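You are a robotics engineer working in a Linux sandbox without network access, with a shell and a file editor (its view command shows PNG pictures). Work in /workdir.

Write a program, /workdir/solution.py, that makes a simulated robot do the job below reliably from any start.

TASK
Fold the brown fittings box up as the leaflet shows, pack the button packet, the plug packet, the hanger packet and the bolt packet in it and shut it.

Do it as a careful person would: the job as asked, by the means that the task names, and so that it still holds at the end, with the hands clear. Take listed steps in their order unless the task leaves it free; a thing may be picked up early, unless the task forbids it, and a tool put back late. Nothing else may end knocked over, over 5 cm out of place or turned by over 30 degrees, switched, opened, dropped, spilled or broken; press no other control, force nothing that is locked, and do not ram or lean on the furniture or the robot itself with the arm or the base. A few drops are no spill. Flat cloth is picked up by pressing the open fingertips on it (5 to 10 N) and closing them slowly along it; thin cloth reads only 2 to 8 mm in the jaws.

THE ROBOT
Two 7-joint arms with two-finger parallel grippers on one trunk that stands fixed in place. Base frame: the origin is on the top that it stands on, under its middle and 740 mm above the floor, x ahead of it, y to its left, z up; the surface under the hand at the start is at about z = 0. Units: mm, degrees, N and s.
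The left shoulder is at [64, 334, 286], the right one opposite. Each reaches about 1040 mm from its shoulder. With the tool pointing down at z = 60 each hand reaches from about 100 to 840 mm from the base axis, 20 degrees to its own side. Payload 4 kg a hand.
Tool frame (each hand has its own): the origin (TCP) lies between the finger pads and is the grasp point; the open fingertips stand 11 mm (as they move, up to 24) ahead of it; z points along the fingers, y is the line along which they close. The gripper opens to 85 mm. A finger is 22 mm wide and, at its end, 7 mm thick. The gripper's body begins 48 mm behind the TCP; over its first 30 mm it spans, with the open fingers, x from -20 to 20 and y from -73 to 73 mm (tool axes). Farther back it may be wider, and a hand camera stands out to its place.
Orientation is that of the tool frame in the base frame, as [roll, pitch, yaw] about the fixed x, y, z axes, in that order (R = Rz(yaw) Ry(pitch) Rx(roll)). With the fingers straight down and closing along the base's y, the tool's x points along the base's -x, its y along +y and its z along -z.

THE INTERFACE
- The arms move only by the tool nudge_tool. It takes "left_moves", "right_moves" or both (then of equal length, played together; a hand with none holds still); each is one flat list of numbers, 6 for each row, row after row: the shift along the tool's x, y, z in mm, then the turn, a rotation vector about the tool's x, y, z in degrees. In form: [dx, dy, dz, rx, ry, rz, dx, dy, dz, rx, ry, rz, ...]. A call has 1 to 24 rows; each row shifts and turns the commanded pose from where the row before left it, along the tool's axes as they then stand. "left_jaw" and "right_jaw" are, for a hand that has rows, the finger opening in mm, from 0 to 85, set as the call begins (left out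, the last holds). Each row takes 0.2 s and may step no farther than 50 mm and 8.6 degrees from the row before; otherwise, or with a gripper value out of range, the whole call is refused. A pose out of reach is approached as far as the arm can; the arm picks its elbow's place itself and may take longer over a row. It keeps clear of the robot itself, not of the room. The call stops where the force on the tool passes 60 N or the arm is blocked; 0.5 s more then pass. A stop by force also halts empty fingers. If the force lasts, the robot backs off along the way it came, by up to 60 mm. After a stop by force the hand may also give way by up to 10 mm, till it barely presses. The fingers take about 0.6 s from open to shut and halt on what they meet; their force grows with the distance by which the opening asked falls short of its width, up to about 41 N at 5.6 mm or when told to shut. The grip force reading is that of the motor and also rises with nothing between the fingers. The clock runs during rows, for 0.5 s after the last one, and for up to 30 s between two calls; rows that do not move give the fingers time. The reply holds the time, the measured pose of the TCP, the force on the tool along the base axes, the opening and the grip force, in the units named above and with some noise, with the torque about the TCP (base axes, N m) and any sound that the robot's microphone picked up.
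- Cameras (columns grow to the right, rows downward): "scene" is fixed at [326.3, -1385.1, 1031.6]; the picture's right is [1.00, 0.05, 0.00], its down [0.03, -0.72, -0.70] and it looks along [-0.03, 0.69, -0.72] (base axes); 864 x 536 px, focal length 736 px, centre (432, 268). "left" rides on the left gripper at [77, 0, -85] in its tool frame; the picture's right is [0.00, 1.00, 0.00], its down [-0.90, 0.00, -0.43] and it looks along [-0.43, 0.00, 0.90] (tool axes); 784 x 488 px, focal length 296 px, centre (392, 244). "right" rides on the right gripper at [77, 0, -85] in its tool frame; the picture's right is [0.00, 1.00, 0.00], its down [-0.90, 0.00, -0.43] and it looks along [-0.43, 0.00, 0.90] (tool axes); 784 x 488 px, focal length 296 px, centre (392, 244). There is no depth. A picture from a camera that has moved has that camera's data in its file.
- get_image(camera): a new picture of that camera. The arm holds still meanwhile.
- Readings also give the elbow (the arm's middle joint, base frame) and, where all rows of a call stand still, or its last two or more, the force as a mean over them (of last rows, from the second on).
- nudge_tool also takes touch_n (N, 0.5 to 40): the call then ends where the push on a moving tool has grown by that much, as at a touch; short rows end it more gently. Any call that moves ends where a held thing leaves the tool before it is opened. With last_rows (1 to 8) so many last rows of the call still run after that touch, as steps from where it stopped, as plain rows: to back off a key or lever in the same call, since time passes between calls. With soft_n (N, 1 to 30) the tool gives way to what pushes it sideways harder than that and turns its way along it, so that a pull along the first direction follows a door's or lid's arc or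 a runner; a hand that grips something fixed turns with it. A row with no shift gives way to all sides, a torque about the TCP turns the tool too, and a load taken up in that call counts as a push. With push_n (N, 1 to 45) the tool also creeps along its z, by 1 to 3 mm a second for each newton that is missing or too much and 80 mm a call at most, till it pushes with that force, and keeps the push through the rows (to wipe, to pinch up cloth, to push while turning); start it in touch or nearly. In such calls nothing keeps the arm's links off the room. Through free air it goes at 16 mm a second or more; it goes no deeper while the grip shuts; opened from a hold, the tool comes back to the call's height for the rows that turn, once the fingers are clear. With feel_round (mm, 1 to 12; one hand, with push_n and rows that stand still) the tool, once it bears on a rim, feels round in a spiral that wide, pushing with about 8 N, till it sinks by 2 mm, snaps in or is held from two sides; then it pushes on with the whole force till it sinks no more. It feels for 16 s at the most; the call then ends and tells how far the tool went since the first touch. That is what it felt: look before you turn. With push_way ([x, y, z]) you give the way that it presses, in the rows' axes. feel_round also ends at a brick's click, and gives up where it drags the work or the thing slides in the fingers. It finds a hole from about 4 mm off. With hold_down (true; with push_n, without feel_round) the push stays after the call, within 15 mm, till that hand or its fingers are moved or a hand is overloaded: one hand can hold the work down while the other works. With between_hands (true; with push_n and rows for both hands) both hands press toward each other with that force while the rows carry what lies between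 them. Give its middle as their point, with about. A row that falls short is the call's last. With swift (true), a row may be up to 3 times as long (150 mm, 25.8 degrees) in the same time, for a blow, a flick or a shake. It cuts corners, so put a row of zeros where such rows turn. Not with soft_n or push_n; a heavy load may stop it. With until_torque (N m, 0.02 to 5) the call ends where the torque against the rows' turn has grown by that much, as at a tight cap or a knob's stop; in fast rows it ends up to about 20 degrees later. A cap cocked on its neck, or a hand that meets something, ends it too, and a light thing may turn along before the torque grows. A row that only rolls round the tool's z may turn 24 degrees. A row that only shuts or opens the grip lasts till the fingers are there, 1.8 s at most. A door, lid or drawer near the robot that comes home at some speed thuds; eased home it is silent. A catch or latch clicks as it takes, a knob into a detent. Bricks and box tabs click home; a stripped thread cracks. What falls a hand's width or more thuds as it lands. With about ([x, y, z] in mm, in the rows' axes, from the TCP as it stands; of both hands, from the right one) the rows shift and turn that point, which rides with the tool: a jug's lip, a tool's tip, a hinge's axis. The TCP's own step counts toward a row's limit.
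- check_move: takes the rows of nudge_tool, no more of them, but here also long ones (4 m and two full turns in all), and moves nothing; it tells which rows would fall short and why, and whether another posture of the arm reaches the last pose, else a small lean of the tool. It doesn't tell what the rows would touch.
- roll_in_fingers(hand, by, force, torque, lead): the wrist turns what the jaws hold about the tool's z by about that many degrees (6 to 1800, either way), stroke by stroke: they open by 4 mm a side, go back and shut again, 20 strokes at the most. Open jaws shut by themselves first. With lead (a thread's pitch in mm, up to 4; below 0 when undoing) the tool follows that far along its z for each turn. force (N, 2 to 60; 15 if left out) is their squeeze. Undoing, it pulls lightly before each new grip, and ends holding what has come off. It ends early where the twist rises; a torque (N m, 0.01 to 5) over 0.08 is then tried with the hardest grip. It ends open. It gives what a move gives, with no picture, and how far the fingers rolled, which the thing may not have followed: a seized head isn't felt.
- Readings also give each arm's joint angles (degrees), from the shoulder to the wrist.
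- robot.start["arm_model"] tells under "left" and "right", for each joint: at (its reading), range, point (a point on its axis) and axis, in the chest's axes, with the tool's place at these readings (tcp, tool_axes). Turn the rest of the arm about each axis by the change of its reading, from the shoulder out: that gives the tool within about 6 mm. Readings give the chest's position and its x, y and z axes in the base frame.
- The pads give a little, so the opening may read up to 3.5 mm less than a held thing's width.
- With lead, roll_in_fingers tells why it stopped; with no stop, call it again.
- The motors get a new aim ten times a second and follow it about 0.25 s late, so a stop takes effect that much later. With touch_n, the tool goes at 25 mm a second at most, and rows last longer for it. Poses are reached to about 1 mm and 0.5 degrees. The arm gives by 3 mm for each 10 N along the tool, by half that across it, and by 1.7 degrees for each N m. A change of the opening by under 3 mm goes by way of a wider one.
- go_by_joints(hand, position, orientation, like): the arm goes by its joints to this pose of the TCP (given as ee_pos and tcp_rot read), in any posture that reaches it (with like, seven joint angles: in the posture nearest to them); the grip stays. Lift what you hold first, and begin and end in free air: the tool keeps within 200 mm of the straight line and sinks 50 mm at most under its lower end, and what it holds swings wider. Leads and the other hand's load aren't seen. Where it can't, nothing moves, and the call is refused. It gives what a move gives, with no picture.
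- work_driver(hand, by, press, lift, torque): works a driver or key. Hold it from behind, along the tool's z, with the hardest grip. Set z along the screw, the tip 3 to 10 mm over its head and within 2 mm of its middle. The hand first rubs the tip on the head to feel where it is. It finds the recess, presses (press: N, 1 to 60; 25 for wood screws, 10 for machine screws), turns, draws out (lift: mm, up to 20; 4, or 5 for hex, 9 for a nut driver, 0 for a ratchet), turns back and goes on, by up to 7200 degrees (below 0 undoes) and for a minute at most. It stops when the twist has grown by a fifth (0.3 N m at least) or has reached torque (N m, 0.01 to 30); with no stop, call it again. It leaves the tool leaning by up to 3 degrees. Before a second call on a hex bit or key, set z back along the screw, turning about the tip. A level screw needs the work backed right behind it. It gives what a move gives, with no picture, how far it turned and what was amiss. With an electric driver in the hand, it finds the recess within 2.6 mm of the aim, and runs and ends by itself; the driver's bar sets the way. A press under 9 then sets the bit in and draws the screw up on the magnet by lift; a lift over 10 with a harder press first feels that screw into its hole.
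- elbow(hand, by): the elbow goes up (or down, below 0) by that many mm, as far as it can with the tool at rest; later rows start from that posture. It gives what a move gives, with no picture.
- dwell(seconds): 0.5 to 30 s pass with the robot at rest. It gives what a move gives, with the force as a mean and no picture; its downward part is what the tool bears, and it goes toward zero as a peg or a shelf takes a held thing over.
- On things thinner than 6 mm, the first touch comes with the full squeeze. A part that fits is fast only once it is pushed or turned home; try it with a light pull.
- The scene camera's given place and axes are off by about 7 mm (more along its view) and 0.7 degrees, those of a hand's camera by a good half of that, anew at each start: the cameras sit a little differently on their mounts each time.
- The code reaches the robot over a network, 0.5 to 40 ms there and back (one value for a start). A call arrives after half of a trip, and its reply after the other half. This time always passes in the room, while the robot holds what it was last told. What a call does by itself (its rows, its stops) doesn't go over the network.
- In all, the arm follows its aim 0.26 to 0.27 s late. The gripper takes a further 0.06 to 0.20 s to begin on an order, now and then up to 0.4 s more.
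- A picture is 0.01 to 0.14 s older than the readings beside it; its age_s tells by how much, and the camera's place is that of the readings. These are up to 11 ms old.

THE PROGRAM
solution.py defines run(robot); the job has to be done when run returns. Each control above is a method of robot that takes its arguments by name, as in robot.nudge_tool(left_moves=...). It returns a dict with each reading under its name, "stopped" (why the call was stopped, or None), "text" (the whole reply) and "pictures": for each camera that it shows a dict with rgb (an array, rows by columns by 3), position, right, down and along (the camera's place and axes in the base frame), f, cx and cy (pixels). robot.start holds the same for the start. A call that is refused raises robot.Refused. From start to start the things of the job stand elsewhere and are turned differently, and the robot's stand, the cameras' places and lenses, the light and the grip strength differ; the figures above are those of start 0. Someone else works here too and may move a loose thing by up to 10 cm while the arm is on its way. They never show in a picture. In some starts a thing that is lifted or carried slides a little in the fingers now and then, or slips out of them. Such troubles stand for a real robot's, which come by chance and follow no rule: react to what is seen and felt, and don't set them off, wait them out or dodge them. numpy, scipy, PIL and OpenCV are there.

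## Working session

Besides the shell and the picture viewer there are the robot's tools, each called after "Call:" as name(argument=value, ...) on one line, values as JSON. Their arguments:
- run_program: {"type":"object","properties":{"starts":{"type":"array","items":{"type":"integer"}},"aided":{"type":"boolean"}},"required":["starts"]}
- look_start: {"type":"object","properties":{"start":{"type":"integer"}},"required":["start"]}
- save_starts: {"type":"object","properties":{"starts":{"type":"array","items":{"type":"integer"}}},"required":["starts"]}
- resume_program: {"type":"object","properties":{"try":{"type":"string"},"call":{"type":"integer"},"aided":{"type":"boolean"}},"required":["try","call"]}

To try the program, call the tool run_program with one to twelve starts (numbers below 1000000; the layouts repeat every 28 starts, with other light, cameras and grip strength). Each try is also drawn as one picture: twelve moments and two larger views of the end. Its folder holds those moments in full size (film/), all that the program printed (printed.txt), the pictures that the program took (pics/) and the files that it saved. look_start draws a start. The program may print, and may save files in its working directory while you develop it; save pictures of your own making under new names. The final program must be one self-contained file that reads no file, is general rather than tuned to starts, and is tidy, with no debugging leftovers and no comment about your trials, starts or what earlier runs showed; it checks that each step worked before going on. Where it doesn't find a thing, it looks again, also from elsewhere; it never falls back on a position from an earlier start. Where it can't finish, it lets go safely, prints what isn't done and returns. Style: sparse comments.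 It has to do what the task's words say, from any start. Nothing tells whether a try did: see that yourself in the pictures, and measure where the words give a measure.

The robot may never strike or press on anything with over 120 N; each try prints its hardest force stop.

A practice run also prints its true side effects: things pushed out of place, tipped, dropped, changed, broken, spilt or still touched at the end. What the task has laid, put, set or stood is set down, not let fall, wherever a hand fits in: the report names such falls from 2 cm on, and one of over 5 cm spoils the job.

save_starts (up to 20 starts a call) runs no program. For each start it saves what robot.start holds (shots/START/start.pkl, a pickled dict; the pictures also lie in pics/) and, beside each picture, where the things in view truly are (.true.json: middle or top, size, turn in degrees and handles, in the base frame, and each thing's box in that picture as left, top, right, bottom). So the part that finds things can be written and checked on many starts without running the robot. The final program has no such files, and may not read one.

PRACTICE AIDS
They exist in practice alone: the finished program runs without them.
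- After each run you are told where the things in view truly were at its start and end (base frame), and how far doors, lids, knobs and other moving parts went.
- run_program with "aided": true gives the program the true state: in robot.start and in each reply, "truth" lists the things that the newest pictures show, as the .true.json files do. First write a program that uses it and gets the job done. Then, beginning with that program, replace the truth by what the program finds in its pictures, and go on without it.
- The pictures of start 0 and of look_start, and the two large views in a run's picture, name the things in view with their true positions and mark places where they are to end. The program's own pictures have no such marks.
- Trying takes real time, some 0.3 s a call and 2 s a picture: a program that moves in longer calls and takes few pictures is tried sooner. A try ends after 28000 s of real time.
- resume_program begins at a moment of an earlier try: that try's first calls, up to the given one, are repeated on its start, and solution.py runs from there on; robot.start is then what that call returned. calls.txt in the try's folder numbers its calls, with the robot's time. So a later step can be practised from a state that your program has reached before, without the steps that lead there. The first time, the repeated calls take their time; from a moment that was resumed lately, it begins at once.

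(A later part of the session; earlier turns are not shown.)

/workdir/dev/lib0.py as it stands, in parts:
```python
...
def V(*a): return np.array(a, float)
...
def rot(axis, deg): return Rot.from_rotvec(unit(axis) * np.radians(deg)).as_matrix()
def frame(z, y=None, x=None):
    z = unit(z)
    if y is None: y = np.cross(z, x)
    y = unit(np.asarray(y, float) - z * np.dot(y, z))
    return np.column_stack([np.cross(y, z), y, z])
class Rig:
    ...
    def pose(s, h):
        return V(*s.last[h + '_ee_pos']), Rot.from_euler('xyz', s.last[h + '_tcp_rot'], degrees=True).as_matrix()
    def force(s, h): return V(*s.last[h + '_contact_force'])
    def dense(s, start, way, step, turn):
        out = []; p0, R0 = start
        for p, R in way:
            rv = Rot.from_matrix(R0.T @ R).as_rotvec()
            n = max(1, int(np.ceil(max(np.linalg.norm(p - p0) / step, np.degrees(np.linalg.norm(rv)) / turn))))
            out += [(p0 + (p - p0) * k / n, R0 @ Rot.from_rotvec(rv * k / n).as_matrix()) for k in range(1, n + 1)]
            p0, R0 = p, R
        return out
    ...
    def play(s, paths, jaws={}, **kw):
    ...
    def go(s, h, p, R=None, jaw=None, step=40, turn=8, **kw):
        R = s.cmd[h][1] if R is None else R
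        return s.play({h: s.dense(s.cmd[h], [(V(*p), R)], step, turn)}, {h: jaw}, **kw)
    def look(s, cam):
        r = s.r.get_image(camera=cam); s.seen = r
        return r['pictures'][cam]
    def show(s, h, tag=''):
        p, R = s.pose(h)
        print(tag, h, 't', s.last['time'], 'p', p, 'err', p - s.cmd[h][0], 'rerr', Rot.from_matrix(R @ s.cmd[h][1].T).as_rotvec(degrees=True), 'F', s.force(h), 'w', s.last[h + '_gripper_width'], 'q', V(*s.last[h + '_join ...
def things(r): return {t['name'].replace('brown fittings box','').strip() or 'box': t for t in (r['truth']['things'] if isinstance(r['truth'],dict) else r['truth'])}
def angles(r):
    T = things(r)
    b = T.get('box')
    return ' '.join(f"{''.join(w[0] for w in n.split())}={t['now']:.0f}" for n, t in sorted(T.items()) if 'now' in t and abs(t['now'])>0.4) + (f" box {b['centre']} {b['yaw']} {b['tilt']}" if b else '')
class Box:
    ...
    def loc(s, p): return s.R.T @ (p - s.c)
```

Call:
run_program(starts=[4], aided=true)

```text
start 4: the program ran to its end; ended at 76 s after 47 calls; force stops 0; side effects: none; picture: runs/004_start4/film.png
truly, at the start (base frame, mm): brown fittings box middle [182.0, -139.0, 2.0], turned -150.0 degrees; button packet middle [53.0, 126.0, 10.0], turned -151.0 degrees; brown fittings box inside top [183.0, -140.0, 3.0], turned -150.0 degrees; plug packet middle [149.0, 244.0, 9.0], turned 112.0 degrees; hanger packet middle [291.0, 228.0, 9.0], turned -129.0 degrees; bolt packet middle [192.0, 109.0, 9.0], turned 97.0 degrees; brown fittings box left side middle [280.0, -81.0, 2.0], turned to -0.0 degrees (shut 90.0, open 0.0); brown fittings box left back ear middle [334.0, -174.0, 2.0], turned to 0.0 degrees (shut 90.0, open 0.0); brown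 fittings box left front ear middle [225.0, 11.0, 2.0], turned to -0.0 degrees (shut 90.0, open 0.0); brown fittings box left lid wing middle [380.0, -272.0, 2.0], turned to 0.0 degrees (shut 90.0, open 0.0); brown fittings box back wall middle [237.0, -232.0, 2.0], turned to -0.0 degrees (shut 90.0, open 0.0); brown fittings box lid middle [290.0, -321.0, 2.0], turned to -0.0 degrees (shut 90.0, open 0.0); brown fittings box front wall middle [128.0, -45.0, 2.0], turned to -0.0 degrees (shut 90.0, open 0.0); brown fittings box wall top middle [112.0, -20.0, 2.0], turned to -0.0 degrees (shut 90.0, open 0.0); brown fittings box inner wall middle [97.0, 6.0, 2.0], turned to -0.0 degrees (shut 90.0, open 0.0)
truly, at the end (base frame, mm): brown fittings box middle [181.0, -140.0, 2.0], turned -149.0 degrees; button packet middle [53.0, 126.0, 10.0], turned -151.0 degrees; brown fittings box inside top [182.0, -141.0, 3.0], turned -149.0 degrees; plug packet middle [149.0, 244.0, 9.0], turned 112.0 degrees; hanger packet middle [291.0, 228.0, 9.0], turned -129.0 degrees; bolt packet middle [192.0, 109.0, 9.0], turned 97.0 degrees; brown fittings box left side middle [279.0, -82.0, 2.0], turned to -0.0 degrees (shut 90.0, open 0.0); brown fittings box left front ear middle [223.0, 10.0, 2.0], turned to 0.0 degrees (shut 90.0, open 0.0); brown fittings box left back ear middle [333.0, -175.0, 2.0], turned to 0.0 degrees (shut 90.0, open 0.0); brown fittings box back wall middle [236.0, -233.0, 2.0], turned to -0.0 degrees (shut 90.0, open 0.0); brown fittings box front wall middle [126.0, -47.0, 2.0], turned to 0.0 degrees (shut 90.0, open 0.0); brown fittings box wall top middle [111.0, -21.0, 2.0], turned to -0.0 degrees (shut 90.0, open 0.0); brown fittings box inner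 wall middle [96.0, 4.0, 2.0], turned to -0.0 degrees (shut 90.0, open 0.0); brown fittings box lid middle [289.0, -321.0, 2.0], turned to 0.0 degrees (shut 90.0, open 0.0); brown fittings box right back ear middle [139.0, -290.0, 2.0], turned to 0.0 degrees (shut 90.0, open 0.0); brown fittings box right side middle [84.0, -198.0, 2.0], turned to 0.0 degrees (shut 90.0, open 0.0)
truly, parts that move: brown fittings box left side turns from 90 (shut) to 0 (open) degrees: -0 at the start, -0 to -0 on the way, -0 at the end; brown fittings box left back ear turns from 90 (shut) to 0 (open) degrees: 0 at the start, 0 to 0 on the way, 0 at the end; brown fittings box left front ear turns from 90 (shut) to 0 (open) degrees: -0 at the start, -0 to -0 on the way, 0 at the end; brown fittings box left lid wing turns from 90 (shut) to 0 (open) degrees: 0 at the start, 0 to 0 on the way, -0 at the end; brown fittings box back wall turns from 90 (shut) to 0 (open) degrees: -0 at the start, -0 to -0 on the way, -0 at the end; brown fittings box lid turns from 90 (shut) to 0 (open) degrees: -0 at the start, -0 to -0 on the way, 0 at the end; brown fittings box front wall turns from 90 (shut) to 0 (open) degrees: -0 at the start, -0 to -0 on the way, 0 at the end; brown fittings box wall top turns from 90 (shut) to 0 (open) degrees: -0 at the start, -0 to -0 on the way, -0 at the end
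10 t 32.4 p [-112.6  -19.    63.5] cmd [-113.6  -20.    61.7] F [-1.   0.5  0. ] w 0.0  box [181.0, -140.0, 2.0] -149.0 0
-105 t 33.5 p [-108.3  -19.7   63.2] cmd [-108.6  -20.    61.7] F [-0.1  0.6  0.5] w 0.0  box [181.0, -140.0, 2.0] -149.0 0
-100 t 34.6 p [-103.2  -20.3   63.4] cmd [-103.6  -20.    61.7] F [ 0.1 -0.2  0.3] w 0.0  box [181.0, -140.0, 2.0] -149.0 0
-95 t 35.7 p [-98.7 -20.   63.4] cmd [-98.6 -20.   61.7] F [-0.2 -0.2 -0.1] w 0.0  box [181.0, -140.0, 2.0] -149.0 0
-90 t 36.8 p [-93.6 -19.9  63.7] cmd [-93.6 -20.   61.7] F [ 0.2 -0.1 -0.4] w 0.0  box [181.0, -140.0, 2.0] -149.0 0
-85 t 38.0 p [-88.7 -20.1  63.6] cmd [-88.6 -20.   61.7] F [-0.2  0.4 -0.5] w 0.0  box [181.0, -140.0, 2.0] -149.0 0
-80 t 39.1 p [-83.8 -19.7  63.4] cmd [-83.6 -20.   61.7] F [ 0.4 -0.6 -0.6] w 0.0  box [181.0, -140.0, 2.0] -149.0 0
-75 t 40.2 p [-79.7 -20.4  64.3] cmd [-78.6 -20.   61.7] F [-0.4 -0.6  0. ] w 0.0  box [181.0, -140.0, 2.0] -149.0 0
-70 t 41.3 p [-74.  -19.6  64.7] cmd [-73.6 -20.   61.7] F [-0.3  0.2  1. ] w 0.0  box [181.0, -140.0, 2.0] -149.0 0
-65 t 42.5 p [-69.4 -20.3  64.3] cmd [-68.6 -20.   61.7] F [ 0.3  0.4 -0.2] w 0.0  box [181.0, -140.0, 2.0] -149.0 0
 box [181.0, -140.0, 2.0] -149.0 0
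-70 t 43.6 p [-74.3 -19.7  64.2] cmd [-73.6 -20.   61.7] F [ 0.5 -1.  -0.6] w 0.0  box [181.0, -140.0, 2.0] -149.0 0
-78 t 44.9 p [-82.6 -19.2  64.1] cmd [-81.6 -20.   61.7] F [-0.8  0.4  0.1] w 0.0  box [181.0, -140.0, 2.0] -149.0 0
-86 t 46.2 p [-91.4 -20.   64.1] cmd [-89.6 -20.   61.7] F [ 0.6  0.  -0.3] w 0.0  box [181.0, -140.0, 2.0] -149.0 0
-94 t 47.8 p [-98.9 -19.5  64.7] cmd [-97.6 -20.   61.7] F [ 0.  -0.4  0.8] w 0.0  box [181.0, -140.0, 2.0] -149.0 0
-102 t 49.1 p [-106.4  -19.7   64.6] cmd [-105.6  -20.    61.7] F [-0.2 -0.7 -0.5] w 0.0  box [181.0, -140.0, 2.0] -149.0 0
-110 t 50.6 p [-114.5  -20.    64. ] cmd [-113.6  -20.    61.7] F [ 0.4 -0.7 -1. ] w 0.0  box [181.0, -140.0, 2.0] -149.0 0
-118 t 51.9 p [-123.3  -19.2   63.9] cmd [-121.6  -20.    61.7] F [ 0.1  0.4 -0.1] w 0.0  box [181.0, -140.0, 2.0] -149.0 0
-126 t 53.2 p [-131.   -19.7   63.9] cmd [-129.6  -20.    61.7] F [-0.2 -0.1  0.6] w 0.0  box [181.0, -140.0, 2.0] -149.0 0
-134 t 54.6 p [-138.6  -19.8   63.8] cmd [-137.6  -20.    61.7] F [0.3 0.3 0. ] w 0.0  box [181.0, -140.0, 2.0] -149.0 0
-142 t 55.9 p [-147.   -19.6   64. ] cmd [-145.6  -20.    61.7] F [0.  0.7 1. ] w 0.0  box [181.0, -140.0, 2.0] -149.0 0
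 box [181.0, -140.0, 2.0] -149.0 0
 box [181.0, -140.0, 2.0] -149.0 0
```

```bash
cd /workdir/runs/004_start4 && head -30 printed.txt | cut -c1-220; ls pics | tr '\n' ' '
```

```text
 right t 3.4 p [ 241.3 -169.5  161.8] err [82.6 50.1 40. ] rerr [ -5.2   5.3 -20.3] F [ 0.1 -0.8  0.8] w 0.0 q [ -59.7   21.6 -101.7  145.    29.2   25.7  169.5]
 t 5.4 p [-36.7  56.1 156. ] cmd [61.5 57.6 21.8] F [ 0.3 -0.2  0.2] w 0.0  box [182.0, -139.0, 2.0] -150.0 0
 out of reach, approached as far as the arm can: row 4 (row 4: joint 4 at its end (1 is at the shoulder); short by 4.0 mm and 0.0 degrees)
right joints allow a turn about the tool's z of: [360.0, -70.0]
chest position: [0.0, 0.1, 285.9]
chest axes: [[1.0, 0.0, 0.0], [0.0, 1.0, 0.0], [0.0, 0.0, 1.0]]
 t 6.3 p [-39.1  55.2 152.4] cmd [-39.1  55.2 152.4] F [ 0.3  0.3 -0.7] w 0.0  box [182.0, -139.0, 2.0] -150.0 0
 left t 9.8 p [312.8 -38.2 123.7] err [-0.1  0.  -0. ] rerr [ 0.2 -0.1  0.2] F [-0.2  0.5  0.4] w 0.0 q [  54.    31.7    6.3  101.1  -15.    50.  -159.5]
STOP stopped in row 11 (left hand): the force on the tool changed by as much as was asked; the commanded pose now lies on the row's line, as far along as the tool got
table t 13.8 p [-163.8  -20.4   24.3] cmd [-163.8  -20.4   24.3] F [ 0.  -0.7  0.7] w 0.0  box [182.0, -139.0, 2.0] -150.0 0
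 t 14.6 p [-163.7  -20.3   24.3] cmd [-163.6  -20.    24.8] F [ 0.4  0.6 -1. ] w 0.0  box [182.0, -139.0, 2.0] -150.0 0
edge t 19.1 p [-142.7  -20.1   26.4] cmd [-143.6  -20.    24.8] F [ 0.1 -0.3  0.8] w 0.0  box [182.0, -140.0, 2.0] -149.0 0
0 t 19.8 p [-142.2  -20.    26.3] cmd [-141.9  -20.    24.8] F [-1.3 -0.3  3. ] w 0.0  box [181.0, -140.0, 2.0] -149.0 0
5 t 20.9 p [-141.   -19.6   30.4] cmd [-141.7  -20.    29.4] F [1.  0.8 0.1] w 0.0  box [181.0, -140.0, 2.0] -149.0 0
10 t 22.0 p [-141.   -19.6   34.4] cmd [-141.1  -20.    33.9] F [-0.3  0.4  0.2] w 0.0  box [181.0, -140.0, 2.0] -149.0 0
15 t 23.2 p [-140.   -20.3   39.7] cmd [-140.1  -20.    38.4] F [-0.9 -0.9  0.2] w 0.0  box [181.0, -140.0, 2.0] -149.0 0
20 t 24.3 p [-138.8  -20.2   43.3] cmd [-138.7  -20.    42.8] F [ 0.3  0.7 -0.4] w 0.0  box [181.0, -140.0, 2.0] -149.0 0
25 t 25.4 p [-136.5  -19.9   48.5] cmd [-137.  -20.   47.] F [ 1.  -0.4 -0.3] w 0.0  box [181.0, -140.0, 2.0] -149.0 0
30 t 26.5 p [-134.3  -20.2   52.2] cmd [-134.8  -20.    51. ] F [-0.8  0.1  0.5] w 0.0  box [181.0, -140.0, 2.0] -149.0 0
35 t 27.6 p [-131.7  -19.9   55.7] cmd [-132.4  -20.    54.9] F [0.  0.4 0. ] w 0.0  box [181.0, -140.0, 2.0] -149.0 0
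40 t 28.8 p [-128.7  -19.8   60. ] cmd [-129.6  -20.    58.5] F [ 0.8 -0.  -0.6] w 0.0  box [181.0, -140.0, 2.0] -149.0 0
45 t 29.9 p [-126.1  -19.4   63.9] cmd [-126.5  -20.    61.9] F [ 0.7  0.2 -0.8] w 0.0  box [181.0, -140.0, 2.0] -149.0 0
 box [181.0, -140.0, 2.0] -149.0 0
-115 t 31.2 p [-117.4  -20.    63.6] cmd [-118.6  -20.    61.7] F [-0.3  0.5  0.2] w 0.0  box [181.0, -140.0, 2.0] -149.0 0
-110 t 32.4 p [-112.6  -19.    63.5] cmd [-113.6  -20.    61.7] F [-1.   0.5  0. ] w 0.0  box [181.0, -140.0, 2.0] -149.0 0
-105 t 33.5 p [-108.3  -19.7   63.2] cmd [-108.6  -20.    61.7] F [-0.1  0.6  0.5] w 0.0  box [181.0, -140.0, 2.0] -149.0 0
-100 t 34.6 p [-103.2  -20.3   63.4] cmd [-103.6  -20.    61.7] F [ 0.1 -0.2  0.3] w 0.0  box [181.0, -140.0, 2.0] -149.0 0
-95 t 35.7 p [-98.7 -20.   63.4] cmd [-98.6 -20.   61.7] F [-0.2 -0.2 -0.1] w 0.0  box [181.0, -140.0, 2.0] -149.0 0
-90 t 36.8 p [-93.6 -19.9  63.7] cmd [-93.6 -20.   61.7] F [ 0.2 -0.1 -0.4] w 0.0  box [181.0, -140.0, 2.0] -149.0 0
-85 t 38.0 p [-88.7 -20.1  63.6] cmd [-88.6 -20.   61.7] F [-0.2  0.4 -0.5] w 0.0  box [181.0, -140.0, 2.0] -149.0 0
000_left.json 000_left.png 000_right.json 000_right.png 000_scene.json 000_scene.png 007_scene.json 007_scene.png 025_scene.json 025_scene.png 026_left.json 026_left.png 040_scene.json 040_scene.png 053_scene.json 053_scene.png 056_scene.json 056_scene.png 
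```

View /workdir/runs/004_start4/film.png

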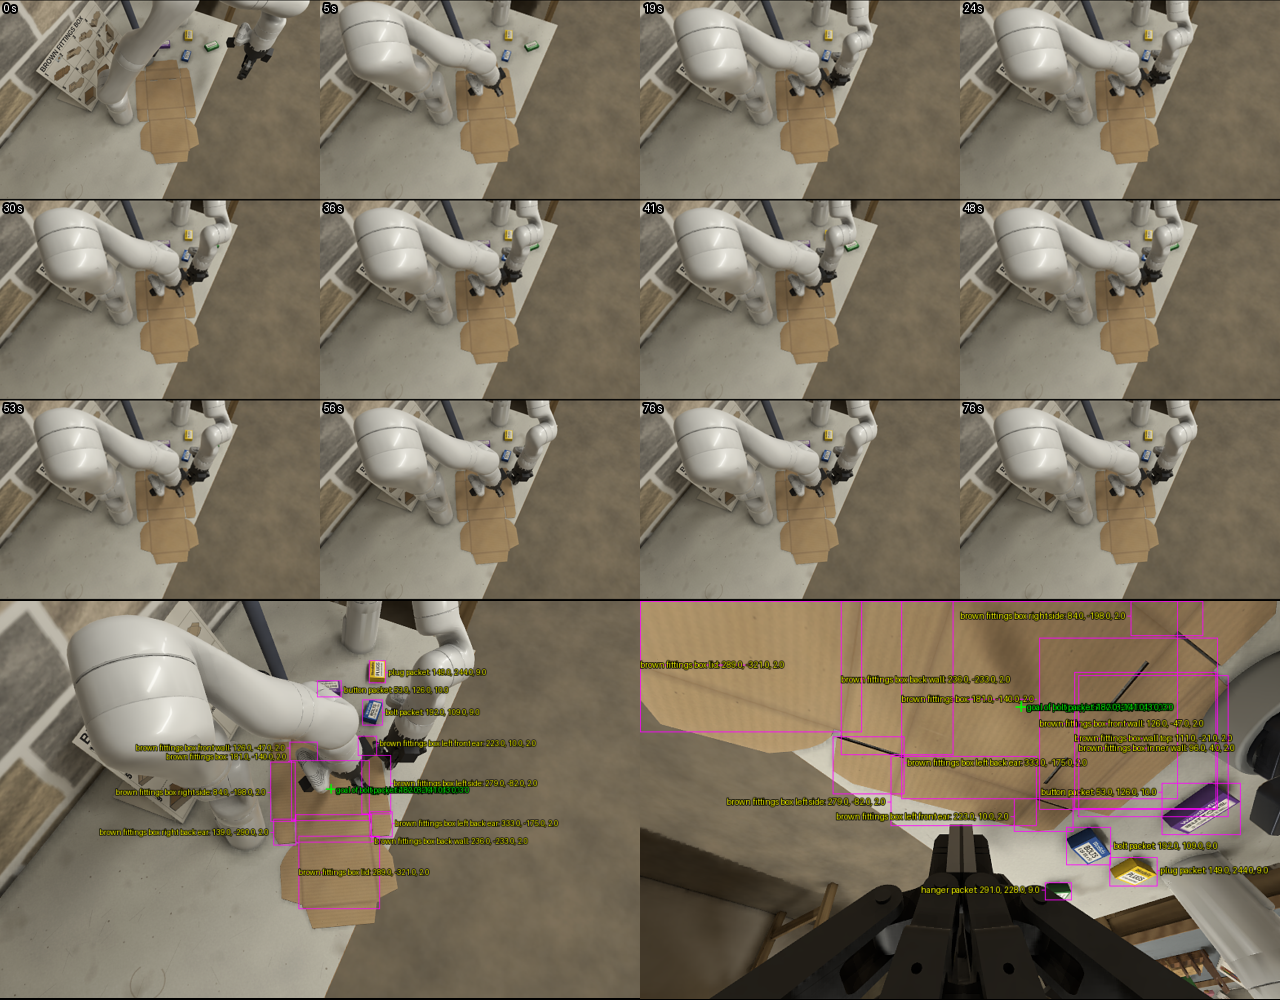

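```bash
cd /workdir && cat > dev/off.py <<'E'
import numpy as np, cv2, pickle, json, glob
np.set_printoptions(precision=1,suppress=True,linewidth=200)
def load(s):
    d=pickle.load(open(f'/workdir/shots/{s}/start.pkl','rb')); T={}
    for f in glob.glob(f'/workdir/shots/{s}/pics/*.true.json'):
        for t in json.load(open(f))['things']: T[t['name'].replace('brown fittings box','').strip() or 'box']=t
    return d,T
def loadpic(path):
    p=json.load(open(path[:-4]+'.json')); p={k:np.array(v) if isinstance(v,list) else v for k,v in p.items()}
    p['rgb']=cv2.imread(path)[:,:,::-1].copy(); return p
def proj(p,X):
    D=np.asarray(X,float)-p['position']; z=D@p['along']
    return np.stack([p['cx']+p['f']*(D@p['right'])/z,p['cy']+p['f']*(D@p['down'])/z],-1),z
def ortho(p,o,ex,ey,w,h):
    u,v=np.meshgrid(np.arange(w),np.arange(h))
    X=np.asarray(o,float)+u[...,None]*np.asarray(ex,float)+v[...,None]*np.asarray(ey,float)
    q,z=proj(p,X); q[z<=0]=-10; q=(q-0.5).astype(np.float32)
    return cv2.remap(p['rgb'],q[...,0],q[...,1],cv2.INTER_CUBIC)
E
python3 - <<'E'
import sys; sys.path.insert(0,'/workdir/dev')
from off import *
ims=[]
for s in (25,6,1,17,10,27,9,24,22):
    d,T=load(s); k=4
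    im=ortho(d['pictures']['scene'],(1000,1000,0),(0,-k,0),(-k,0,0),525,400)
    px=lambda x,y:(int((1000-y)/k),int((1000-x)/k))
    for y in(330,-330): cv2.circle(im,px(60,y),46//k,(255,0,0),1); cv2.circle(im,px(60,y),245//k,(255,0,0),1); cv2.circle(im,px(60,y),725//k,(0,0,255),1)
    cv2.circle(im,px(0,0),3,(0,255,0),-1)
    cv2.putText(im,str(s),(5,20),0,.7,(255,255,0),2)
    ims.append(im)
cv2.imwrite('/workdir/pics/v.png',np.vstack([np.hstack(ims[i:i+3]) for i in (0,3,6)])[:,:,::-1])
E
```

```text
(no output)
```

View /workdir/pics/v.png

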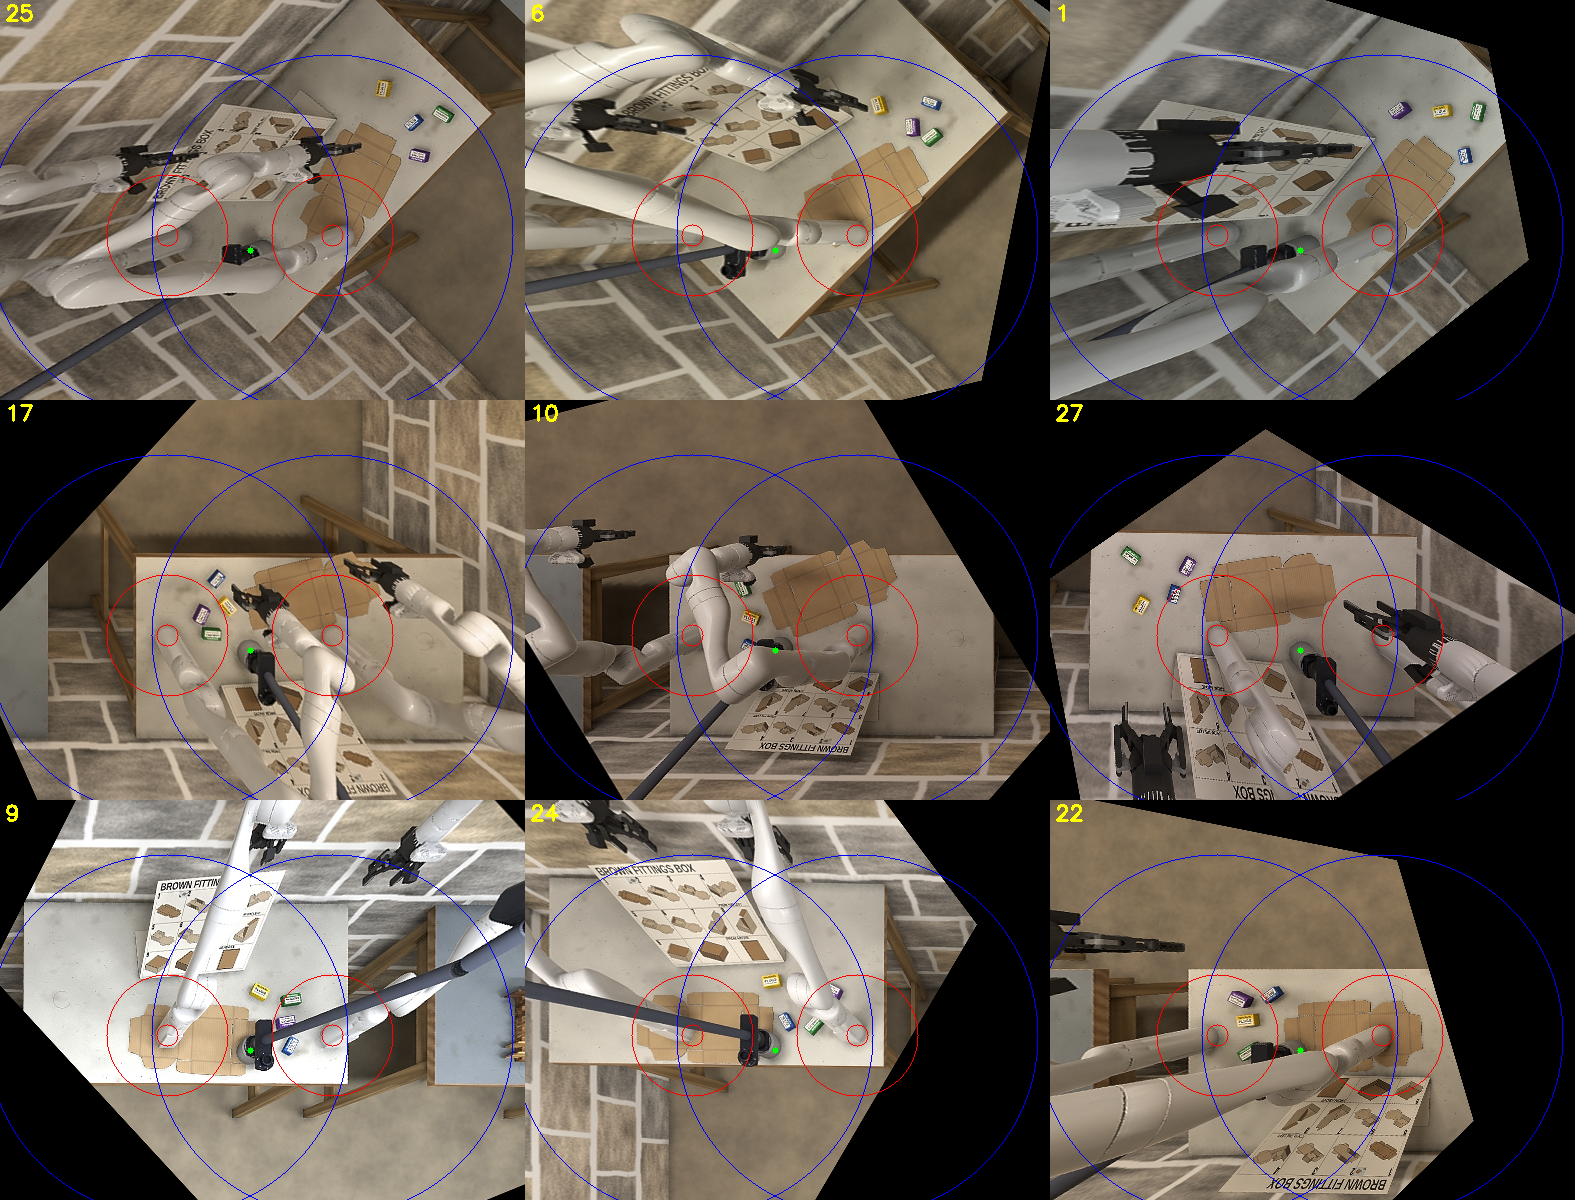

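```bash
cd /workdir && cat >> dev/lib0.py <<'E'
_log = open('log.txt','w')
import builtins
def print(*a): builtins.print(*a, file=_log, flush=True)
def truebox(r):
    T = things(r); b = T['box']; yaw = b['yaw']
    ys = []
    for n, sg in (('front wall', 180), ('back wall', 0), ('left side', 90), ('right side', -90)):
        if n in T: ys.append((np.degrees(np.arctan2(T[n]['axis'][1], T[n]['axis'][0])) - sg - yaw + 180) % 360 - 180)
    return Box(b['centre'], yaw + (np.mean(ys) / 2 if ys else 0))
E
cat > dev/t1.py <<'E'
def run(robot):
    g = Rig(robot)
    B = truebox(robot.start)
    def rep(h,tag=''):
        print(tag,'t',g.last['time'],'p',g.pose(h)[0],'err',g.pose(h)[0]-g.cmd[h][0],'F',g.force(h),'w',g.last[h+'_gripper_width'],angles(g.last))
    h='right'
    free = B.c[1]>0
    P = B.p(0,0,0) if free else B.p(0,-70,0)
    R = frame([0,0,-1], y=B.d(0,-1,0) if free else B.d(1,0,0))
    g.go(h,P+V(0,0,100),R); g.show(h)
    if free:
        for i in range(6): g.go(h,P+V(0,0,100)); rep(h,'still')
        for i in range(10): g.go(h,P+V(0,4*(i+1),100),step=2); rep(h,'step')
        for i in range(3): g.go(h,P+V(0,0,100)); rep(h,'back'); print(g.look(h)['position'])
    g.go(h,P+V(0,0,20))
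    g.go(h,P+V(0,0,5),step=1,touch_n=3); rep(h,'touch')
    g.play({h:[g.cmd[h]]*6},push_n=8); rep(h,'push')
    D = V(50,-200,0) if free else V(60,-40,0)
    for k in range(4):
        g.go(h,g.cmd[h][0]+D/4,step=4,push_n=8); rep(h,'drag')
    print(g.last['text'][-400:])
    g.look('scene'); print(angles(g.seen))
    for k in range(2):
        g.go(h,g.cmd[h][0],rot([0,0,1],-5)@g.cmd[h][1],turn=1,push_n=8); rep(h,'turn'); print(g.last[h+'_torque'])
    g.look('scene'); print(angles(g.seen))
    g.go(h,g.cmd[h][0]+V(0,0,200)); g.look(h)
E
cat dev/lib0.py dev/t1.py > solution.py
```

```text
(no output)
```

Call:
run_program(starts=[27,1], aided=true)

```text
start 27: the program ran to its end; ended at 40 s after 36 calls; force stops 0; side effects: none; picture: runs/005_start27/film.png
truly, at the start (base frame, mm): brown fittings box middle [234.0, 205.0, 2.0], turned -170.0 degrees; button packet middle [348.0, 463.0, 10.0], turned 152.0 degrees; brown fittings box inside top [235.0, 203.0, 3.0], turned -170.0 degrees; plug packet middle [191.0, 644.0, 9.0], turned -29.0 degrees; hanger packet middle [385.0, 687.0, 9.0], turned -126.0 degrees; bolt packet middle [236.0, 515.0, 9.0], turned -16.0 degrees; brown fittings box left lid wing middle [372.0, 11.0, 2.0], turned to 0.0 degrees (shut 90.0, open 0.0); brown fittings box left back ear middle [364.0, 118.0, 2.0], turned to 0.0 degrees (shut 90.0, open 0.0); brown fittings box lid middle [270.0, -3.0, 2.0], turned to 0.0 degrees (shut 90.0, open 0.0); brown fittings box back wall middle [253.0, 98.0, 2.0], turned to -0.0 degrees (shut 90.0, open 0.0); brown fittings box left side middle [346.0, 224.0, 2.0], turned to -0.0 degrees (shut 90.0, open 0.0); brown fittings box lid flap middle [287.0, -100.0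, 2.0], turned to 0.0 degrees (shut 90.0, open 0.0); brown fittings box right lid wing middle [170.0, -24.0, 2.0], turned to 0.0 degrees (shut 90.0, open 0.0); brown fittings box right back ear middle [141.0, 80.0, 2.0], turned to 0.0 degrees (shut 90.0, open 0.0); brown fittings box left front ear middle [328.0, 330.0, 2.0], turned to -0.0 degrees (shut 90.0, open 0.0); brown fittings box right side middle [123.0, 186.0, 2.0], turned to -0.0 degrees (shut 90.0, open 0.0)
truly, at the end (base frame, mm): brown fittings box middle [272.0, 82.0, 2.0], turned -170.0 degrees; button packet middle [348.0, 463.0, 10.0], turned 152.0 degrees; brown fittings box inside top [272.0, 80.0, 3.0], turned -170.0 degrees; plug packet middle [191.0, 644.0, 9.0], turned -29.0 degrees; hanger packet middle [385.0, 687.0, 9.0], turned -126.0 degrees; bolt packet middle [236.0, 515.0, 9.0], turned -16.0 degrees; brown fittings box back wall middle [291.0, -25.0, 2.0], turned to -0.0 degrees (shut 90.0, open 0.0); brown fittings box right back ear middle [180.0, -44.0, 2.0], turned to 0.1 degrees (shut 90.0, open 0.0); brown fittings box left back ear middle [402.0, -4.0, 2.0], turned to 0.2 degrees (shut 90.0, open 0.0); brown fittings box lid middle [309.0, -126.0, 2.0], turned to 0.0 degrees (shut 90.0, open 0.0); brown fittings box right side middle [161.0, 62.0, 2.0], turned to 0.1 degrees (shut 90.0, open 0.0); brown fittings box left side middle [383.0, 102.0, 2.0], turned to 0.2 degrees (shut 90.0, open 0.0); brown fittings box right lid wing middle [209.0, -147.0, 2.0], turned to 0.1 degrees (shut 90.0, open 0.0); brown fittings box left lid wing middle [411.0, -111.0, 2.0], turned to 0.1 degrees (shut 90.0, open 0.0); brown fittings box front wall middle [253.0, 189.0, 2.0], turned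 to 0.0 degrees (shut 90.0, open 0.0); brown fittings box right front ear middle [142.0, 168.0, 2.0], turned to 0.0 degrees (shut 90.0, open 0.0)
truly, parts that move: brown fittings box left lid wing turns from 90 (shut) to 0 (open) degrees: 0 at the start, 0 to 0.1 on the way, 0.1 at the end; brown fittings box left back ear turns from 90 (shut) to 0 (open) degrees: 0 at the start, 0 to 0.2 on the way, 0.2 at the end; brown fittings box lid turns from 90 (shut) to 0 (open) degrees: 0 at the start, 0 to 0 on the way, 0 at the end; brown fittings box back wall turns from 90 (shut) to 0 (open) degrees: -0 at the start, -0 to -0 on the way, -0 at the end; brown fittings box left side turns from 90 (shut) to 0 (open) degrees: -0 at the start, -0 to 0.2 on the way, 0.2 at the end; brown fittings box lid flap turns from 90 (shut) to 0 (open) degrees: 0 at the start, 0 to 0 on the way, 0 at the end; brown fittings box right lid wing turns from 90 (shut) to 0 (open) degrees: 0 at the start, 0 to 0.1 on the way, 0.1 at the end; brown fittings box right back ear turns from 90 (shut) to 0 (open) degrees: 0 at the start, 0 to 0.1 on the way, 0.1 at the end

start 1: the program ran to its end; ended at 18 s after 14 calls; force stops 0; side effects: none; picture: runs/005_start1/film.png
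truly, at the start (base frame, mm): brown fittings box middle [261.0, -428.0, 2.0], turned 51.0 degrees; button packet middle [563.0, -404.0, 10.0], turned 124.0 degrees; brown fittings box inside top [260.0, -427.0, 3.0], turned 51.0 degrees; plug packet middle [559.0, -575.0, 9.0], turned -81.0 degrees; hanger packet middle [557.0, -719.0, 9.0], turned -14.0 degrees; bolt packet middle [378.0, -666.0, 9.0], turned 11.0 degrees; box leaflet middle [355.0, -84.0, 133.0], turned -41.0 degrees; brown fittings box inner wall middle [391.0, -534.0, 2.0], turned to -0.0 degrees (shut 90.0, open 0.0); brown fittings box wall top middle [368.0, -516.0, 2.0], turned to -0.0 degrees (shut 90.0, open 0.0); brown fittings box front wall middle [345.0, -497.0, 2.0], turned to -0.0 degrees (shut 90.0, open 0.0); brown fittings box left front ear middle [273.0, -584.0, 2.0], turned to -0.0 degrees (shut 90.0, open 0.0); brown fittings box right front ear middle [416.0, -409.0, 2.0], turned to -0.0 degrees (shut 90.0, open 0.0); brown fittings box right back ear middle [249.0, -273.0, 2.0], turned to 0.0 degrees (shut 90.0, open 0.0); brown fittings box right lid wing middle [160.0, -213.0, 2.0], turned to 0.0 degrees (shut 90.0, open 0.0); brown fittings box right side middle [333.0, -341.0, 2.0], turned to -0.0 degrees (shut 90.0, open 0.0); brown fittings box left side middle [189.0, -516.0, 2.0], turned to -0.0 degrees (shut 90.0, open 0.0)
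truly, at the end (base frame, mm): brown fittings box middle [304.0, -456.0, 2.0], turned 50.0 degrees; button packet middle [563.0, -404.0, 10.0], turned 124.0 degrees; brown fittings box inside top [302.0, -454.0, 3.0], turned 50.0 degrees; plug packet middle [559.0, -575.0, 9.0], turned -81.0 degrees; hanger packet middle [557.0, -719.0, 9.0], turned -14.0 degrees; bolt packet middle [378.0, -666.0, 9.0], turned 11.0 degrees; box leaflet middle [355.0, -84.0, 133.0], turned -41.0 degrees; brown fittings box front wall middle [386.0, -525.0, 2.0], turned to 0.0 degrees (shut 90.0, open 0.0); brown fittings box wall top middle [409.0, -545.0, 2.0], turned to 0.1 degrees (shut 90.0, open 0.0); brown fittings box inner wall middle [432.0, -564.0, 2.0], turned to 0.0 degrees (shut 90.0, open 0.0); brown fittings box right front ear middle [459.0, -438.0, 2.0], turned to 0.1 degrees (shut 90.0, open 0.0); brown fittings box left front ear middle [313.0, -611.0, 2.0], turned to 0.1 degrees (shut 90.0, open 0.0); brown fittings box right side middle [376.0, -369.0, 2.0], turned to 0.0 degrees (shut 90.0, open 0.0); brown fittings box left side middle [231.0, -542.0, 2.0], turned to 0.0 degrees (shut 90.0, open 0.0); brown fittings box back wall middle [221.0, -386.0, 2.0], turned to -0.0 degrees (shut 90.0, open 0.0); brown fittings box right back ear middle [294.0, -300.0, 2.0], turned to -0.0 degrees (shut 90.0, open 0.0)
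truly, parts that move: brown fittings box inner wall turns from 90 (shut) to 0 (open) degrees: -0 at the start, -0 to -0 on the way, 0 at the end; brown fittings box wall top turns from 90 (shut) to 0 (open) degrees: -0 at the start, -0 to 0.1 on the way, 0.1 at the end; brown fittings box front wall turns from 90 (shut) to 0 (open) degrees: -0 at the start, -0 to -0 on the way, 0 at the end; brown fittings box left front ear turns from 90 (shut) to 0 (open) degrees: -0 at the start, -0 to 0.1 on the way, 0.1 at the end; brown fittings box right front ear turns from 90 (shut) to 0 (open) degrees: -0 at the start, -0 to 0.1 on the way, 0.1 at the end; brown fittings box right back ear turns from 90 (shut) to 0 (open) degrees: 0 at the start, 0 to 0 on the way, -0 at the end; brown fittings box right lid wing turns from 90 (shut) to 0 (open) degrees: 0 at the start, 0 to 0 on the way, 0 at the end; brown fittings box right side turns from 90 (shut) to 0 (open) degrees: -0 at the start, -0 to -0 on the way, 0 at the end
```

```bash
cd /workdir/runs && for d in $(ls -d * | tail -2); do echo $d; cut -c1-200 $d/log.txt; done
```

```text
005_start1
 right t 2.0 p [ 314.4 -472.2  101.9] err [-0.9 -0.   1.9] rerr [-0.3 -0.1  0. ] F [-0.2 -0.2 -0.4] w 85.6 q [  -1.6   20.5   34.8  132.6  -21.8   31.9 -165.8]
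STOP stopped in row 8 (right hand): the force on the tool changed by as much as was asked; the commanded pose now lies on the row's line, as far along as the tool got
touch t 5.3 p [ 315.5 -473.5   13.9] err [0. 0. 0.] F [-0.4  0.5  0.1] w 85.6  box [261.0, -428.0, 2.0] 51.0 0
push t 7.0 p [ 315.5 -473.5   13.6] err [0. 0. 0.] F [-2.4  1.3  9.4] w 85.7  box [261.0, -428.0, 2.0] 51.0 0
drag t 8.5 p [ 329.6 -482.1   13.8] err [0. 0. 0.] F [-2.6  2.   7.8] w 85.7  box [269.0, -434.0, 2.0] 51.0 0
drag t 10.1 p [ 344.7 -493.2   13.7] err [0. 0. 0.] F [-2.5  1.4  7.8] w 85.7  box [280.0, -441.0, 2.0] 51.0 0
drag t 11.6 p [ 360.5 -504.    13.8] err [0. 0. 0.] F [-3.5  0.7  7.7] w 85.7  box [291.0, -449.0, 2.0] 51.0 0
drag t 13.1 p [ 374.9 -513.4   13.8] err [0. 0. 0.] F [-3.   1.4  5.9] w 85.7  box [302.0, -456.0, 2.0] 51.0 0
ght_contact_force: [-3.0, 1.4, 5.9]
right_torque: [-0.02, 0.02, -0.02]
right_gripper_width: 85.7
right_grip_force: 1.0
right_joint angles: [-11.8, 39.6, 26.0, 123.0, -39.8, 25.9, -149.8]
right_elbow: [325.0, -392.0, 612.4]
right joints allow a turn about the tool's z of: [50.0, -360.0]
chest position: [-0.1, -0.0, 285.7]
chest axes: [[1.0, 0.0, 0.0001], [0.0, 1.0, -0.0001], [-0.0001, 0.0001, 1.0]]
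 box [302.0, -456.0, 2.0] 51.0 0
turn t 15.0 p [ 376.7 -515.3   13.6] err [0. 0. 0.] F [0.8 0.2 7.9] w 85.7  box [303.0, -456.0, 2.0] 50.0 0
[-0.06, 0.03, 0.16]
turn t 16.7 p [ 377.4 -516.4   13.4] err [0. 0. 0.] F [ 1.2 -1.2  7.9] w 85.7  box [304.0, -456.0, 2.0] 50.0 0
[-0.05, 0.08, 0.22]
 box [304.0, -456.0, 2.0] 50.0 0
005_start27
 right t 2.0 p [233.3 205.8  99.7] err [-0.7  0.8 -0.3] rerr [-0.2 -0.  -0.2] F [0.4 0.4 0.5] w 85.2 q [ 71.3  45.6  -1.3  77.4   1.3  57.2 116.8]
still t 2.7 p [233.7 205.1  99.6] err [-0.3  0.1 -0.4] F [ 0.9  0.7 -0.4] w 85.2  box [234.0, 205.0, 2.0] -170.0 0
still t 3.4 p [233.7 205.1  99.7] err [-0.3  0.1 -0.3] F [-0.9 -0.2  0.2] w 85.2  box [234.0, 205.0, 2.0] -170.0 0
still t 4.1 p [233.7 205.1  99.7] err [-0.3  0.1 -0.3] F [-0.7 -0.3 -0.4] w 85.2  box [234.0, 205.0, 2.0] -170.0 0
still t 4.9 p [233.7 205.1  99.7] err [-0.3  0.1 -0.3] F [-0.4 -0.2  0.1] w 85.2  box [234.0, 205.0, 2.0] -170.0 0
still t 5.6 p [233.7 205.1  99.7] err [-0.3  0.1 -0.3] F [-0.8  0.3  0.2] w 85.2  box [234.0, 205.0, 2.0] -170.0 0
still t 6.3 p [233.7 205.1  99.7] err [-0.3  0.1 -0.3] F [ 0.4 -0.6  0. ] w 85.2  box [234.0, 205.0, 2.0] -170.0 0
step t 7.2 p [233.5 208.7 100. ] err [-0.5 -0.3  0. ] F [-0.1  0.1  0.1] w 85.2  box [234.0, 205.0, 2.0] -170.0 0
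step t 8.2 p [233.6 213.3 100.1] err [-0.4  0.3  0.1] F [ 0.  -0.5  0. ] w 85.2  box [234.0, 205.0, 2.0] -170.0 0
step t 9.1 p [233.1 217.6  99.9] err [-0.9  0.6 -0.1] F [-0.5  0.4  0.8] w 85.2  box [234.0, 205.0, 2.0] -170.0 0
step t 10.0 p [233.6 221.7  99.9] err [-0.4  0.7 -0.1] F [-0.1  0.7  0. ] w 85.2  box [234.0, 205.0, 2.0] -170.0 0
step t 10.9 p [233.4 225.7 100.1] err [-0.6  0.7  0.1] F [0.3 0.1 0.4] w 85.2  box [234.0, 205.0, 2.0] -170.0 0
step t 11.8 p [233.6 229.3  99.5] err [-0.4  0.3 -0.5] F [ 0.  -0.5 -0.3] w 85.2  box [234.0, 205.0, 2.0] -170.0 0
step t 12.8 p [232.7 233.5  99.7] err [-1.3  0.5 -0.3] F [-0.2 -0.3  0.5] w 85.2  box [234.0, 205.0, 2.0] -170.0 0
step t 13.7 p [233.4 238.   99.9] err [-0.6  1.  -0.1] F [ 0.2 -0.4  0.6] w 85.2  box [234.0, 205.0, 2.0] -170.0 0
step t 14.6 p [233.4 241.   99.8] err [-0.6  0.  -0.2] F [ 0.1 -0.3 -0.4] w 85.2  box [234.0, 205.0, 2.0] -170.0 0
step t 15.5 p [232.9 245.   99.9] err [-1.1  0.  -0.1] F [ 0.3 -1.1  1. ] w 85.2  box [234.0, 205.0, 2.0] -170.0 0
back t 16.4 p [232.9 203.7 100.9] err [-1.1 -1.3  0.9] F [ 0.   0.3 -0.3] w 85.2  box [234.0, 205.0, 2.0] -170.0 0
[156.4 190.1 186.2]
back t 17.1 p [233.4 203.5 100.4] err [-0.6 -1.5  0.4] F [-0.3  0.3  0.4] w 85.2  box [234.0, 205.0, 2.0] -170.0 0
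[157.  190.1 185.8]
back t 17.9 p [233.3 203.5 100.4] err [-0.7 -1.5  0.4] F [0.  0.  0.5] w 85.2  box [234.0, 205.0, 2.0] -170.0 0
[157.  190.1 185.8]
STOP stopped in row 9 (right hand): the force on the tool changed by as much as was asked; the commanded pose now lies on the row's line, as far along as the tool got
touch t 21.2 p [232.9 205.8  13.8] err [0. 0. 0.] F [1.  0.2 0.5] w 85.2  box [234.0, 205.0, 2.0] -170.0 0
push t 22.9 p [232.9 205.8  13.6] err [0. 0. 0.] F [-1.3 -1.8  8. ] w 85.7  box [234.0, 205.0, 2.0] -170.0 0
drag t 26.0 p [245.2 158.6  12.9] err [0. 0. 0.] F [-1.4  3.9  7.8] w 86.3  box [243.0, 179.0, 2.0] -170.0 0
drag t 29.2 p [258.9 108.1  13. ] err [0. 0. 0.] F [-0.1  3.1  7.4] w 86.3  box [253.0, 148.0, 2.0] -170.0 0
drag t 32.3 p [271.2  57.2  13.1] err [0. 0. 0.] F [-0.9  2.2  6.5] w 86.1  box [262.0, 115.0, 2.0] -170.0 0
drag t 35.4 p [284.5   6.7  13.1] err [0. 0. 0.] F [-1.6  3.5  6.7] w 86.1  box [272.0, 82.0, 2.0] -170.0 0
.1, -170.1]
right_contact_force: [-1.6, 3.5, 6.7]
right_torque: [0.16, 0.09, 0.03]
right_gripper_width: 86.1
right_grip_force: 1.7
right_joint angles: [52.0, 40.3, -5.5, 115.0, 7.9, 24.5, 126.5]
right_elbow: [229.7, -116.7, 607.3]
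right joints allow a turn about the tool's z of: [360.0, -100.0]
chest position: [0.2, 0.2, 285.6]
chest axes: [[1.0, 0.0, 0.0001], [0.0, 1.0, 0.0], [-0.0001, 0.0, 1.0]]
 box [272.0, 82.0, 2.0] -170.0 0
turn t 37.0 p [283.6   5.2  13.2] err [0. 0. 0.] F [-1.3  0.7  8.8] w 86.1  box [272.0, 82.0, 2.0] -170.0 0
[0.15, 0.06, 0.19]
turn t 38.5 p [284.1   4.6  13.2] err [0. 0. 0.] F [-0.3  0.4  9. ] w 86.1  box [272.0, 82.0, 2.0] -170.0 0
[0.05, 0.02, 0.23]
 box [272.0, 82.0, 2.0] -170.0 0
```

```bash
cd /workdir && cat > dev/t1.py <<'E'
def run(robot):
    g = Rig(robot)
    g.look('scene')
    B = truebox(g.seen)
    def rep(h,tag=''):
        p,R=g.pose(h)
        print(tag,'t',g.last['time'],'tip',B.loc(p+R[:,2]*24),'err',B.R.T@(p-g.cmd[h][0]),'F',B.R.T@g.force(h),angles(g.last))
    def still(h,n=3,**kw): g.play({h:[g.cmd[h]]*n},**kw)
    def mv(h,p,**kw):
        g.play({h:g.dense(g.cmd[h],[(p,g.cmd[h][1])],2,8)+[(p,g.cmd[h][1])]*4},**kw)
    Rr = frame(B.d(-.15,-.45,-1), x=g.cmd['right'][1][:,0])
    g.go('right',B.p(30,50,60)-Rr[:,2]*24,Rr,jaw=0); g.show('right')
    g.go('right',B.p(30,50,12)-Rr[:,2]*24)
    g.go('right',B.p(30,50,0)-Rr[:,2]*24,step=2,touch_n=3); rep('right')
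    still('right',5,push_n=25,push_way=list(Rr.T@V(0,0,-1)),hold_down=True); rep('right')
    Rl = frame(B.d(0.0,0,-1), x=B.d(0,-1,0))
    tip = lambda x,y,z: B.p(x,y,z)-Rl[:,2]*24
    h='left'
    g.go(h,V(400,450,250),Rl,jaw=0); g.show(h)
    g.go(h,tip(-150,-30,100),Rl,jaw=0); g.show(h)
    g.go(h,tip(-150,-30,8))
    g.go(h,tip(-150,-30,-5),step=1,touch_n=2); rep(h,'table')
    z0 = g.pose(h)[0][2]+Rl[2,2]*24
    for x in range(-150,-141,1):
        mv(h,tip(x,-30,z0-.3)); rep(h,x)
        if (B.R.T@g.force(h))[0]<-8: break
    x0=x
    for a in (1,2,4,7,10,15,20,25,30,35,40,45):
        r=53.3
        mv(h,tip(x0+r-r*np.cos(np.radians(a)),-30,z0-.3+r*np.sin(np.radians(a))-min(a/3,6))); rep(h,a)
    g.look('scene')
    for x in range(-120,-80,6):
        mv(h,tip(x,-30,35)); rep(h,x)
    for x in range(-90,-150,-8):
        mv(h,tip(x,-30,35)); rep(h,x)
    g.last=robot.dwell(seconds=20); rep(h)
    g.look('scene'); print(angles(g.seen))
E
cat dev/lib0.py dev/t1.py > solution.py; cat > last <<'E'
#!/bin/bash
cd /workdir/runs; d=$(ls -dt * | head -1); echo $d; cut -c1-${1:-200} $d/log.txt | grep -v '^STOP stopped in row.*as was asked'
E
chmod +x last
```

```text
(no output)
```

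Call:
resume_program(try="005_start27", call=35, aided=true)

```text
start 27: the program ran to its end; ended at 143 s after 48 calls; force stops 0; side effects: fittings box is still touched; picture: runs/006_start27/film.png
truly, at the start (base frame, mm): brown fittings box middle [234.0, 205.0, 2.0], turned -170.0 degrees; button packet middle [348.0, 463.0, 10.0], turned 152.0 degrees; brown fittings box inside top [235.0, 203.0, 3.0], turned -170.0 degrees; plug packet middle [191.0, 644.0, 9.0], turned -29.0 degrees; hanger packet middle [385.0, 687.0, 9.0], turned -126.0 degrees; bolt packet middle [236.0, 515.0, 9.0], turned -16.0 degrees; brown fittings box left lid wing middle [372.0, 11.0, 2.0], turned to 0.0 degrees (shut 90.0, open 0.0); brown fittings box left back ear middle [364.0, 118.0, 2.0], turned to 0.0 degrees (shut 90.0, open 0.0); brown fittings box lid middle [270.0, -3.0, 2.0], turned to 0.0 degrees (shut 90.0, open 0.0); brown fittings box back wall middle [253.0, 98.0, 2.0], turned to -0.0 degrees (shut 90.0, open 0.0); brown fittings box left side middle [346.0, 224.0, 2.0], turned to -0.0 degrees (shut 90.0, open 0.0); brown fittings box lid flap middle [287.0, -100.0, 2.0], turned to 0.0 degrees (shut 90.0, open 0.0); brown fittings box right lid wing middle [170.0, -24.0, 2.0], turned to 0.0 degrees (shut 90.0, open 0.0); brown fittings box right back ear middle [141.0, 80.0, 2.0], turned to 0.0 degrees (shut 90.0, open 0.0); brown fittings box left front ear middle [328.0, 330.0, 2.0], turned to -0.0 degrees (shut 90.0, open 0.0); brown fittings box right side middle [123.0, 186.0, 2.0], turned to -0.0 degrees (shut 90.0, open 0.0)
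truly, at the end (base frame, mm): brown fittings box middle [271.0, 84.0, 2.0], turned -169.0 degrees; button packet middle [348.0, 463.0, 10.0], turned 152.0 degrees; brown fittings box inside top [272.0, 82.0, 3.0], turned -169.0 degrees; plug packet middle [191.0, 644.0, 9.0], turned -29.0 degrees; hanger packet middle [385.0, 687.0, 9.0], turned -126.0 degrees; bolt packet middle [236.0, 515.0, 9.0], turned -16.0 degrees; brown fittings box back wall middle [292.0, -23.0, 2.0], turned to 0.1 degrees (shut 90.0, open 0.0); brown fittings box left side middle [382.0, 105.0, 3.0], turned to 3.1 degrees (shut 90.0, open 0.0); brown fittings box right back ear middle [180.0, -43.0, 2.0], turned to 0.2 degrees (shut 90.0, open 0.0); brown fittings box right side middle [160.0, 62.0, 2.0], turned to 0.1 degrees (shut 90.0, open 0.0); brown fittings box left front ear middle [362.0, 211.0, 3.0], turned to -0.0 degrees (shut 90.0, open 0.0); brown fittings box left back ear middle [402.0, -1.0, 3.0], turned to 0.1 degrees (shut 90.0, open 0.0); brown fittings box lid middle [311.0, -124.0, 2.0], turned to -0.1 degrees (shut 90.0, open 0.0); brown fittings box right lid wing middle [211.0, -146.0, 2.0], turned to 0.0 degrees (shut 90.0, open 0.0); brown fittings box front wall middle [251.0, 190.0, 2.0], turned to -0.0 degrees (shut 90.0, open 0.0); brown fittings box right front ear middle [140.0, 168.0, 2.0], turned to -0.0 degrees (shut 90.0, open 0.0)
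truly, parts that move: brown fittings box left lid wing turns from 90 (shut) to 0 (open) degrees: 0 at the start, 0 to 0.1 on the way, 0.1 at the end; brown fittings box left back ear turns from 90 (shut) to 0 (open) degrees: 0 at the start, 0 to 0.2 on the way, 0.1 at the end; brown fittings box lid turns from 90 (shut) to 0 (open) degrees: 0 at the start, -0.1 to 0 on the way, -0.1 at the end; brown fittings box back wall turns from 90 (shut) to 0 (open) degrees: -0 at the start, -0 to 0.1 on the way, 0.1 at the end; brown fittings box left side turns from 90 (shut) to 0 (open) degrees: -0 at the start, -0 to 16.6 on the way, 3.1 at the end; brown fittings box lid flap turns from 90 (shut) to 0 (open) degrees: 0 at the start, 0 to 0 on the way, 0 at the end; brown fittings box right lid wing turns from 90 (shut) to 0 (open) degrees: 0 at the start, 0 to 0.1 on the way, 0 at the end; brown fittings box right back ear turns from 90 (shut) to 0 (open) degrees: 0 at the start, 0 to 0.2 on the way, 0.2 at the end
```

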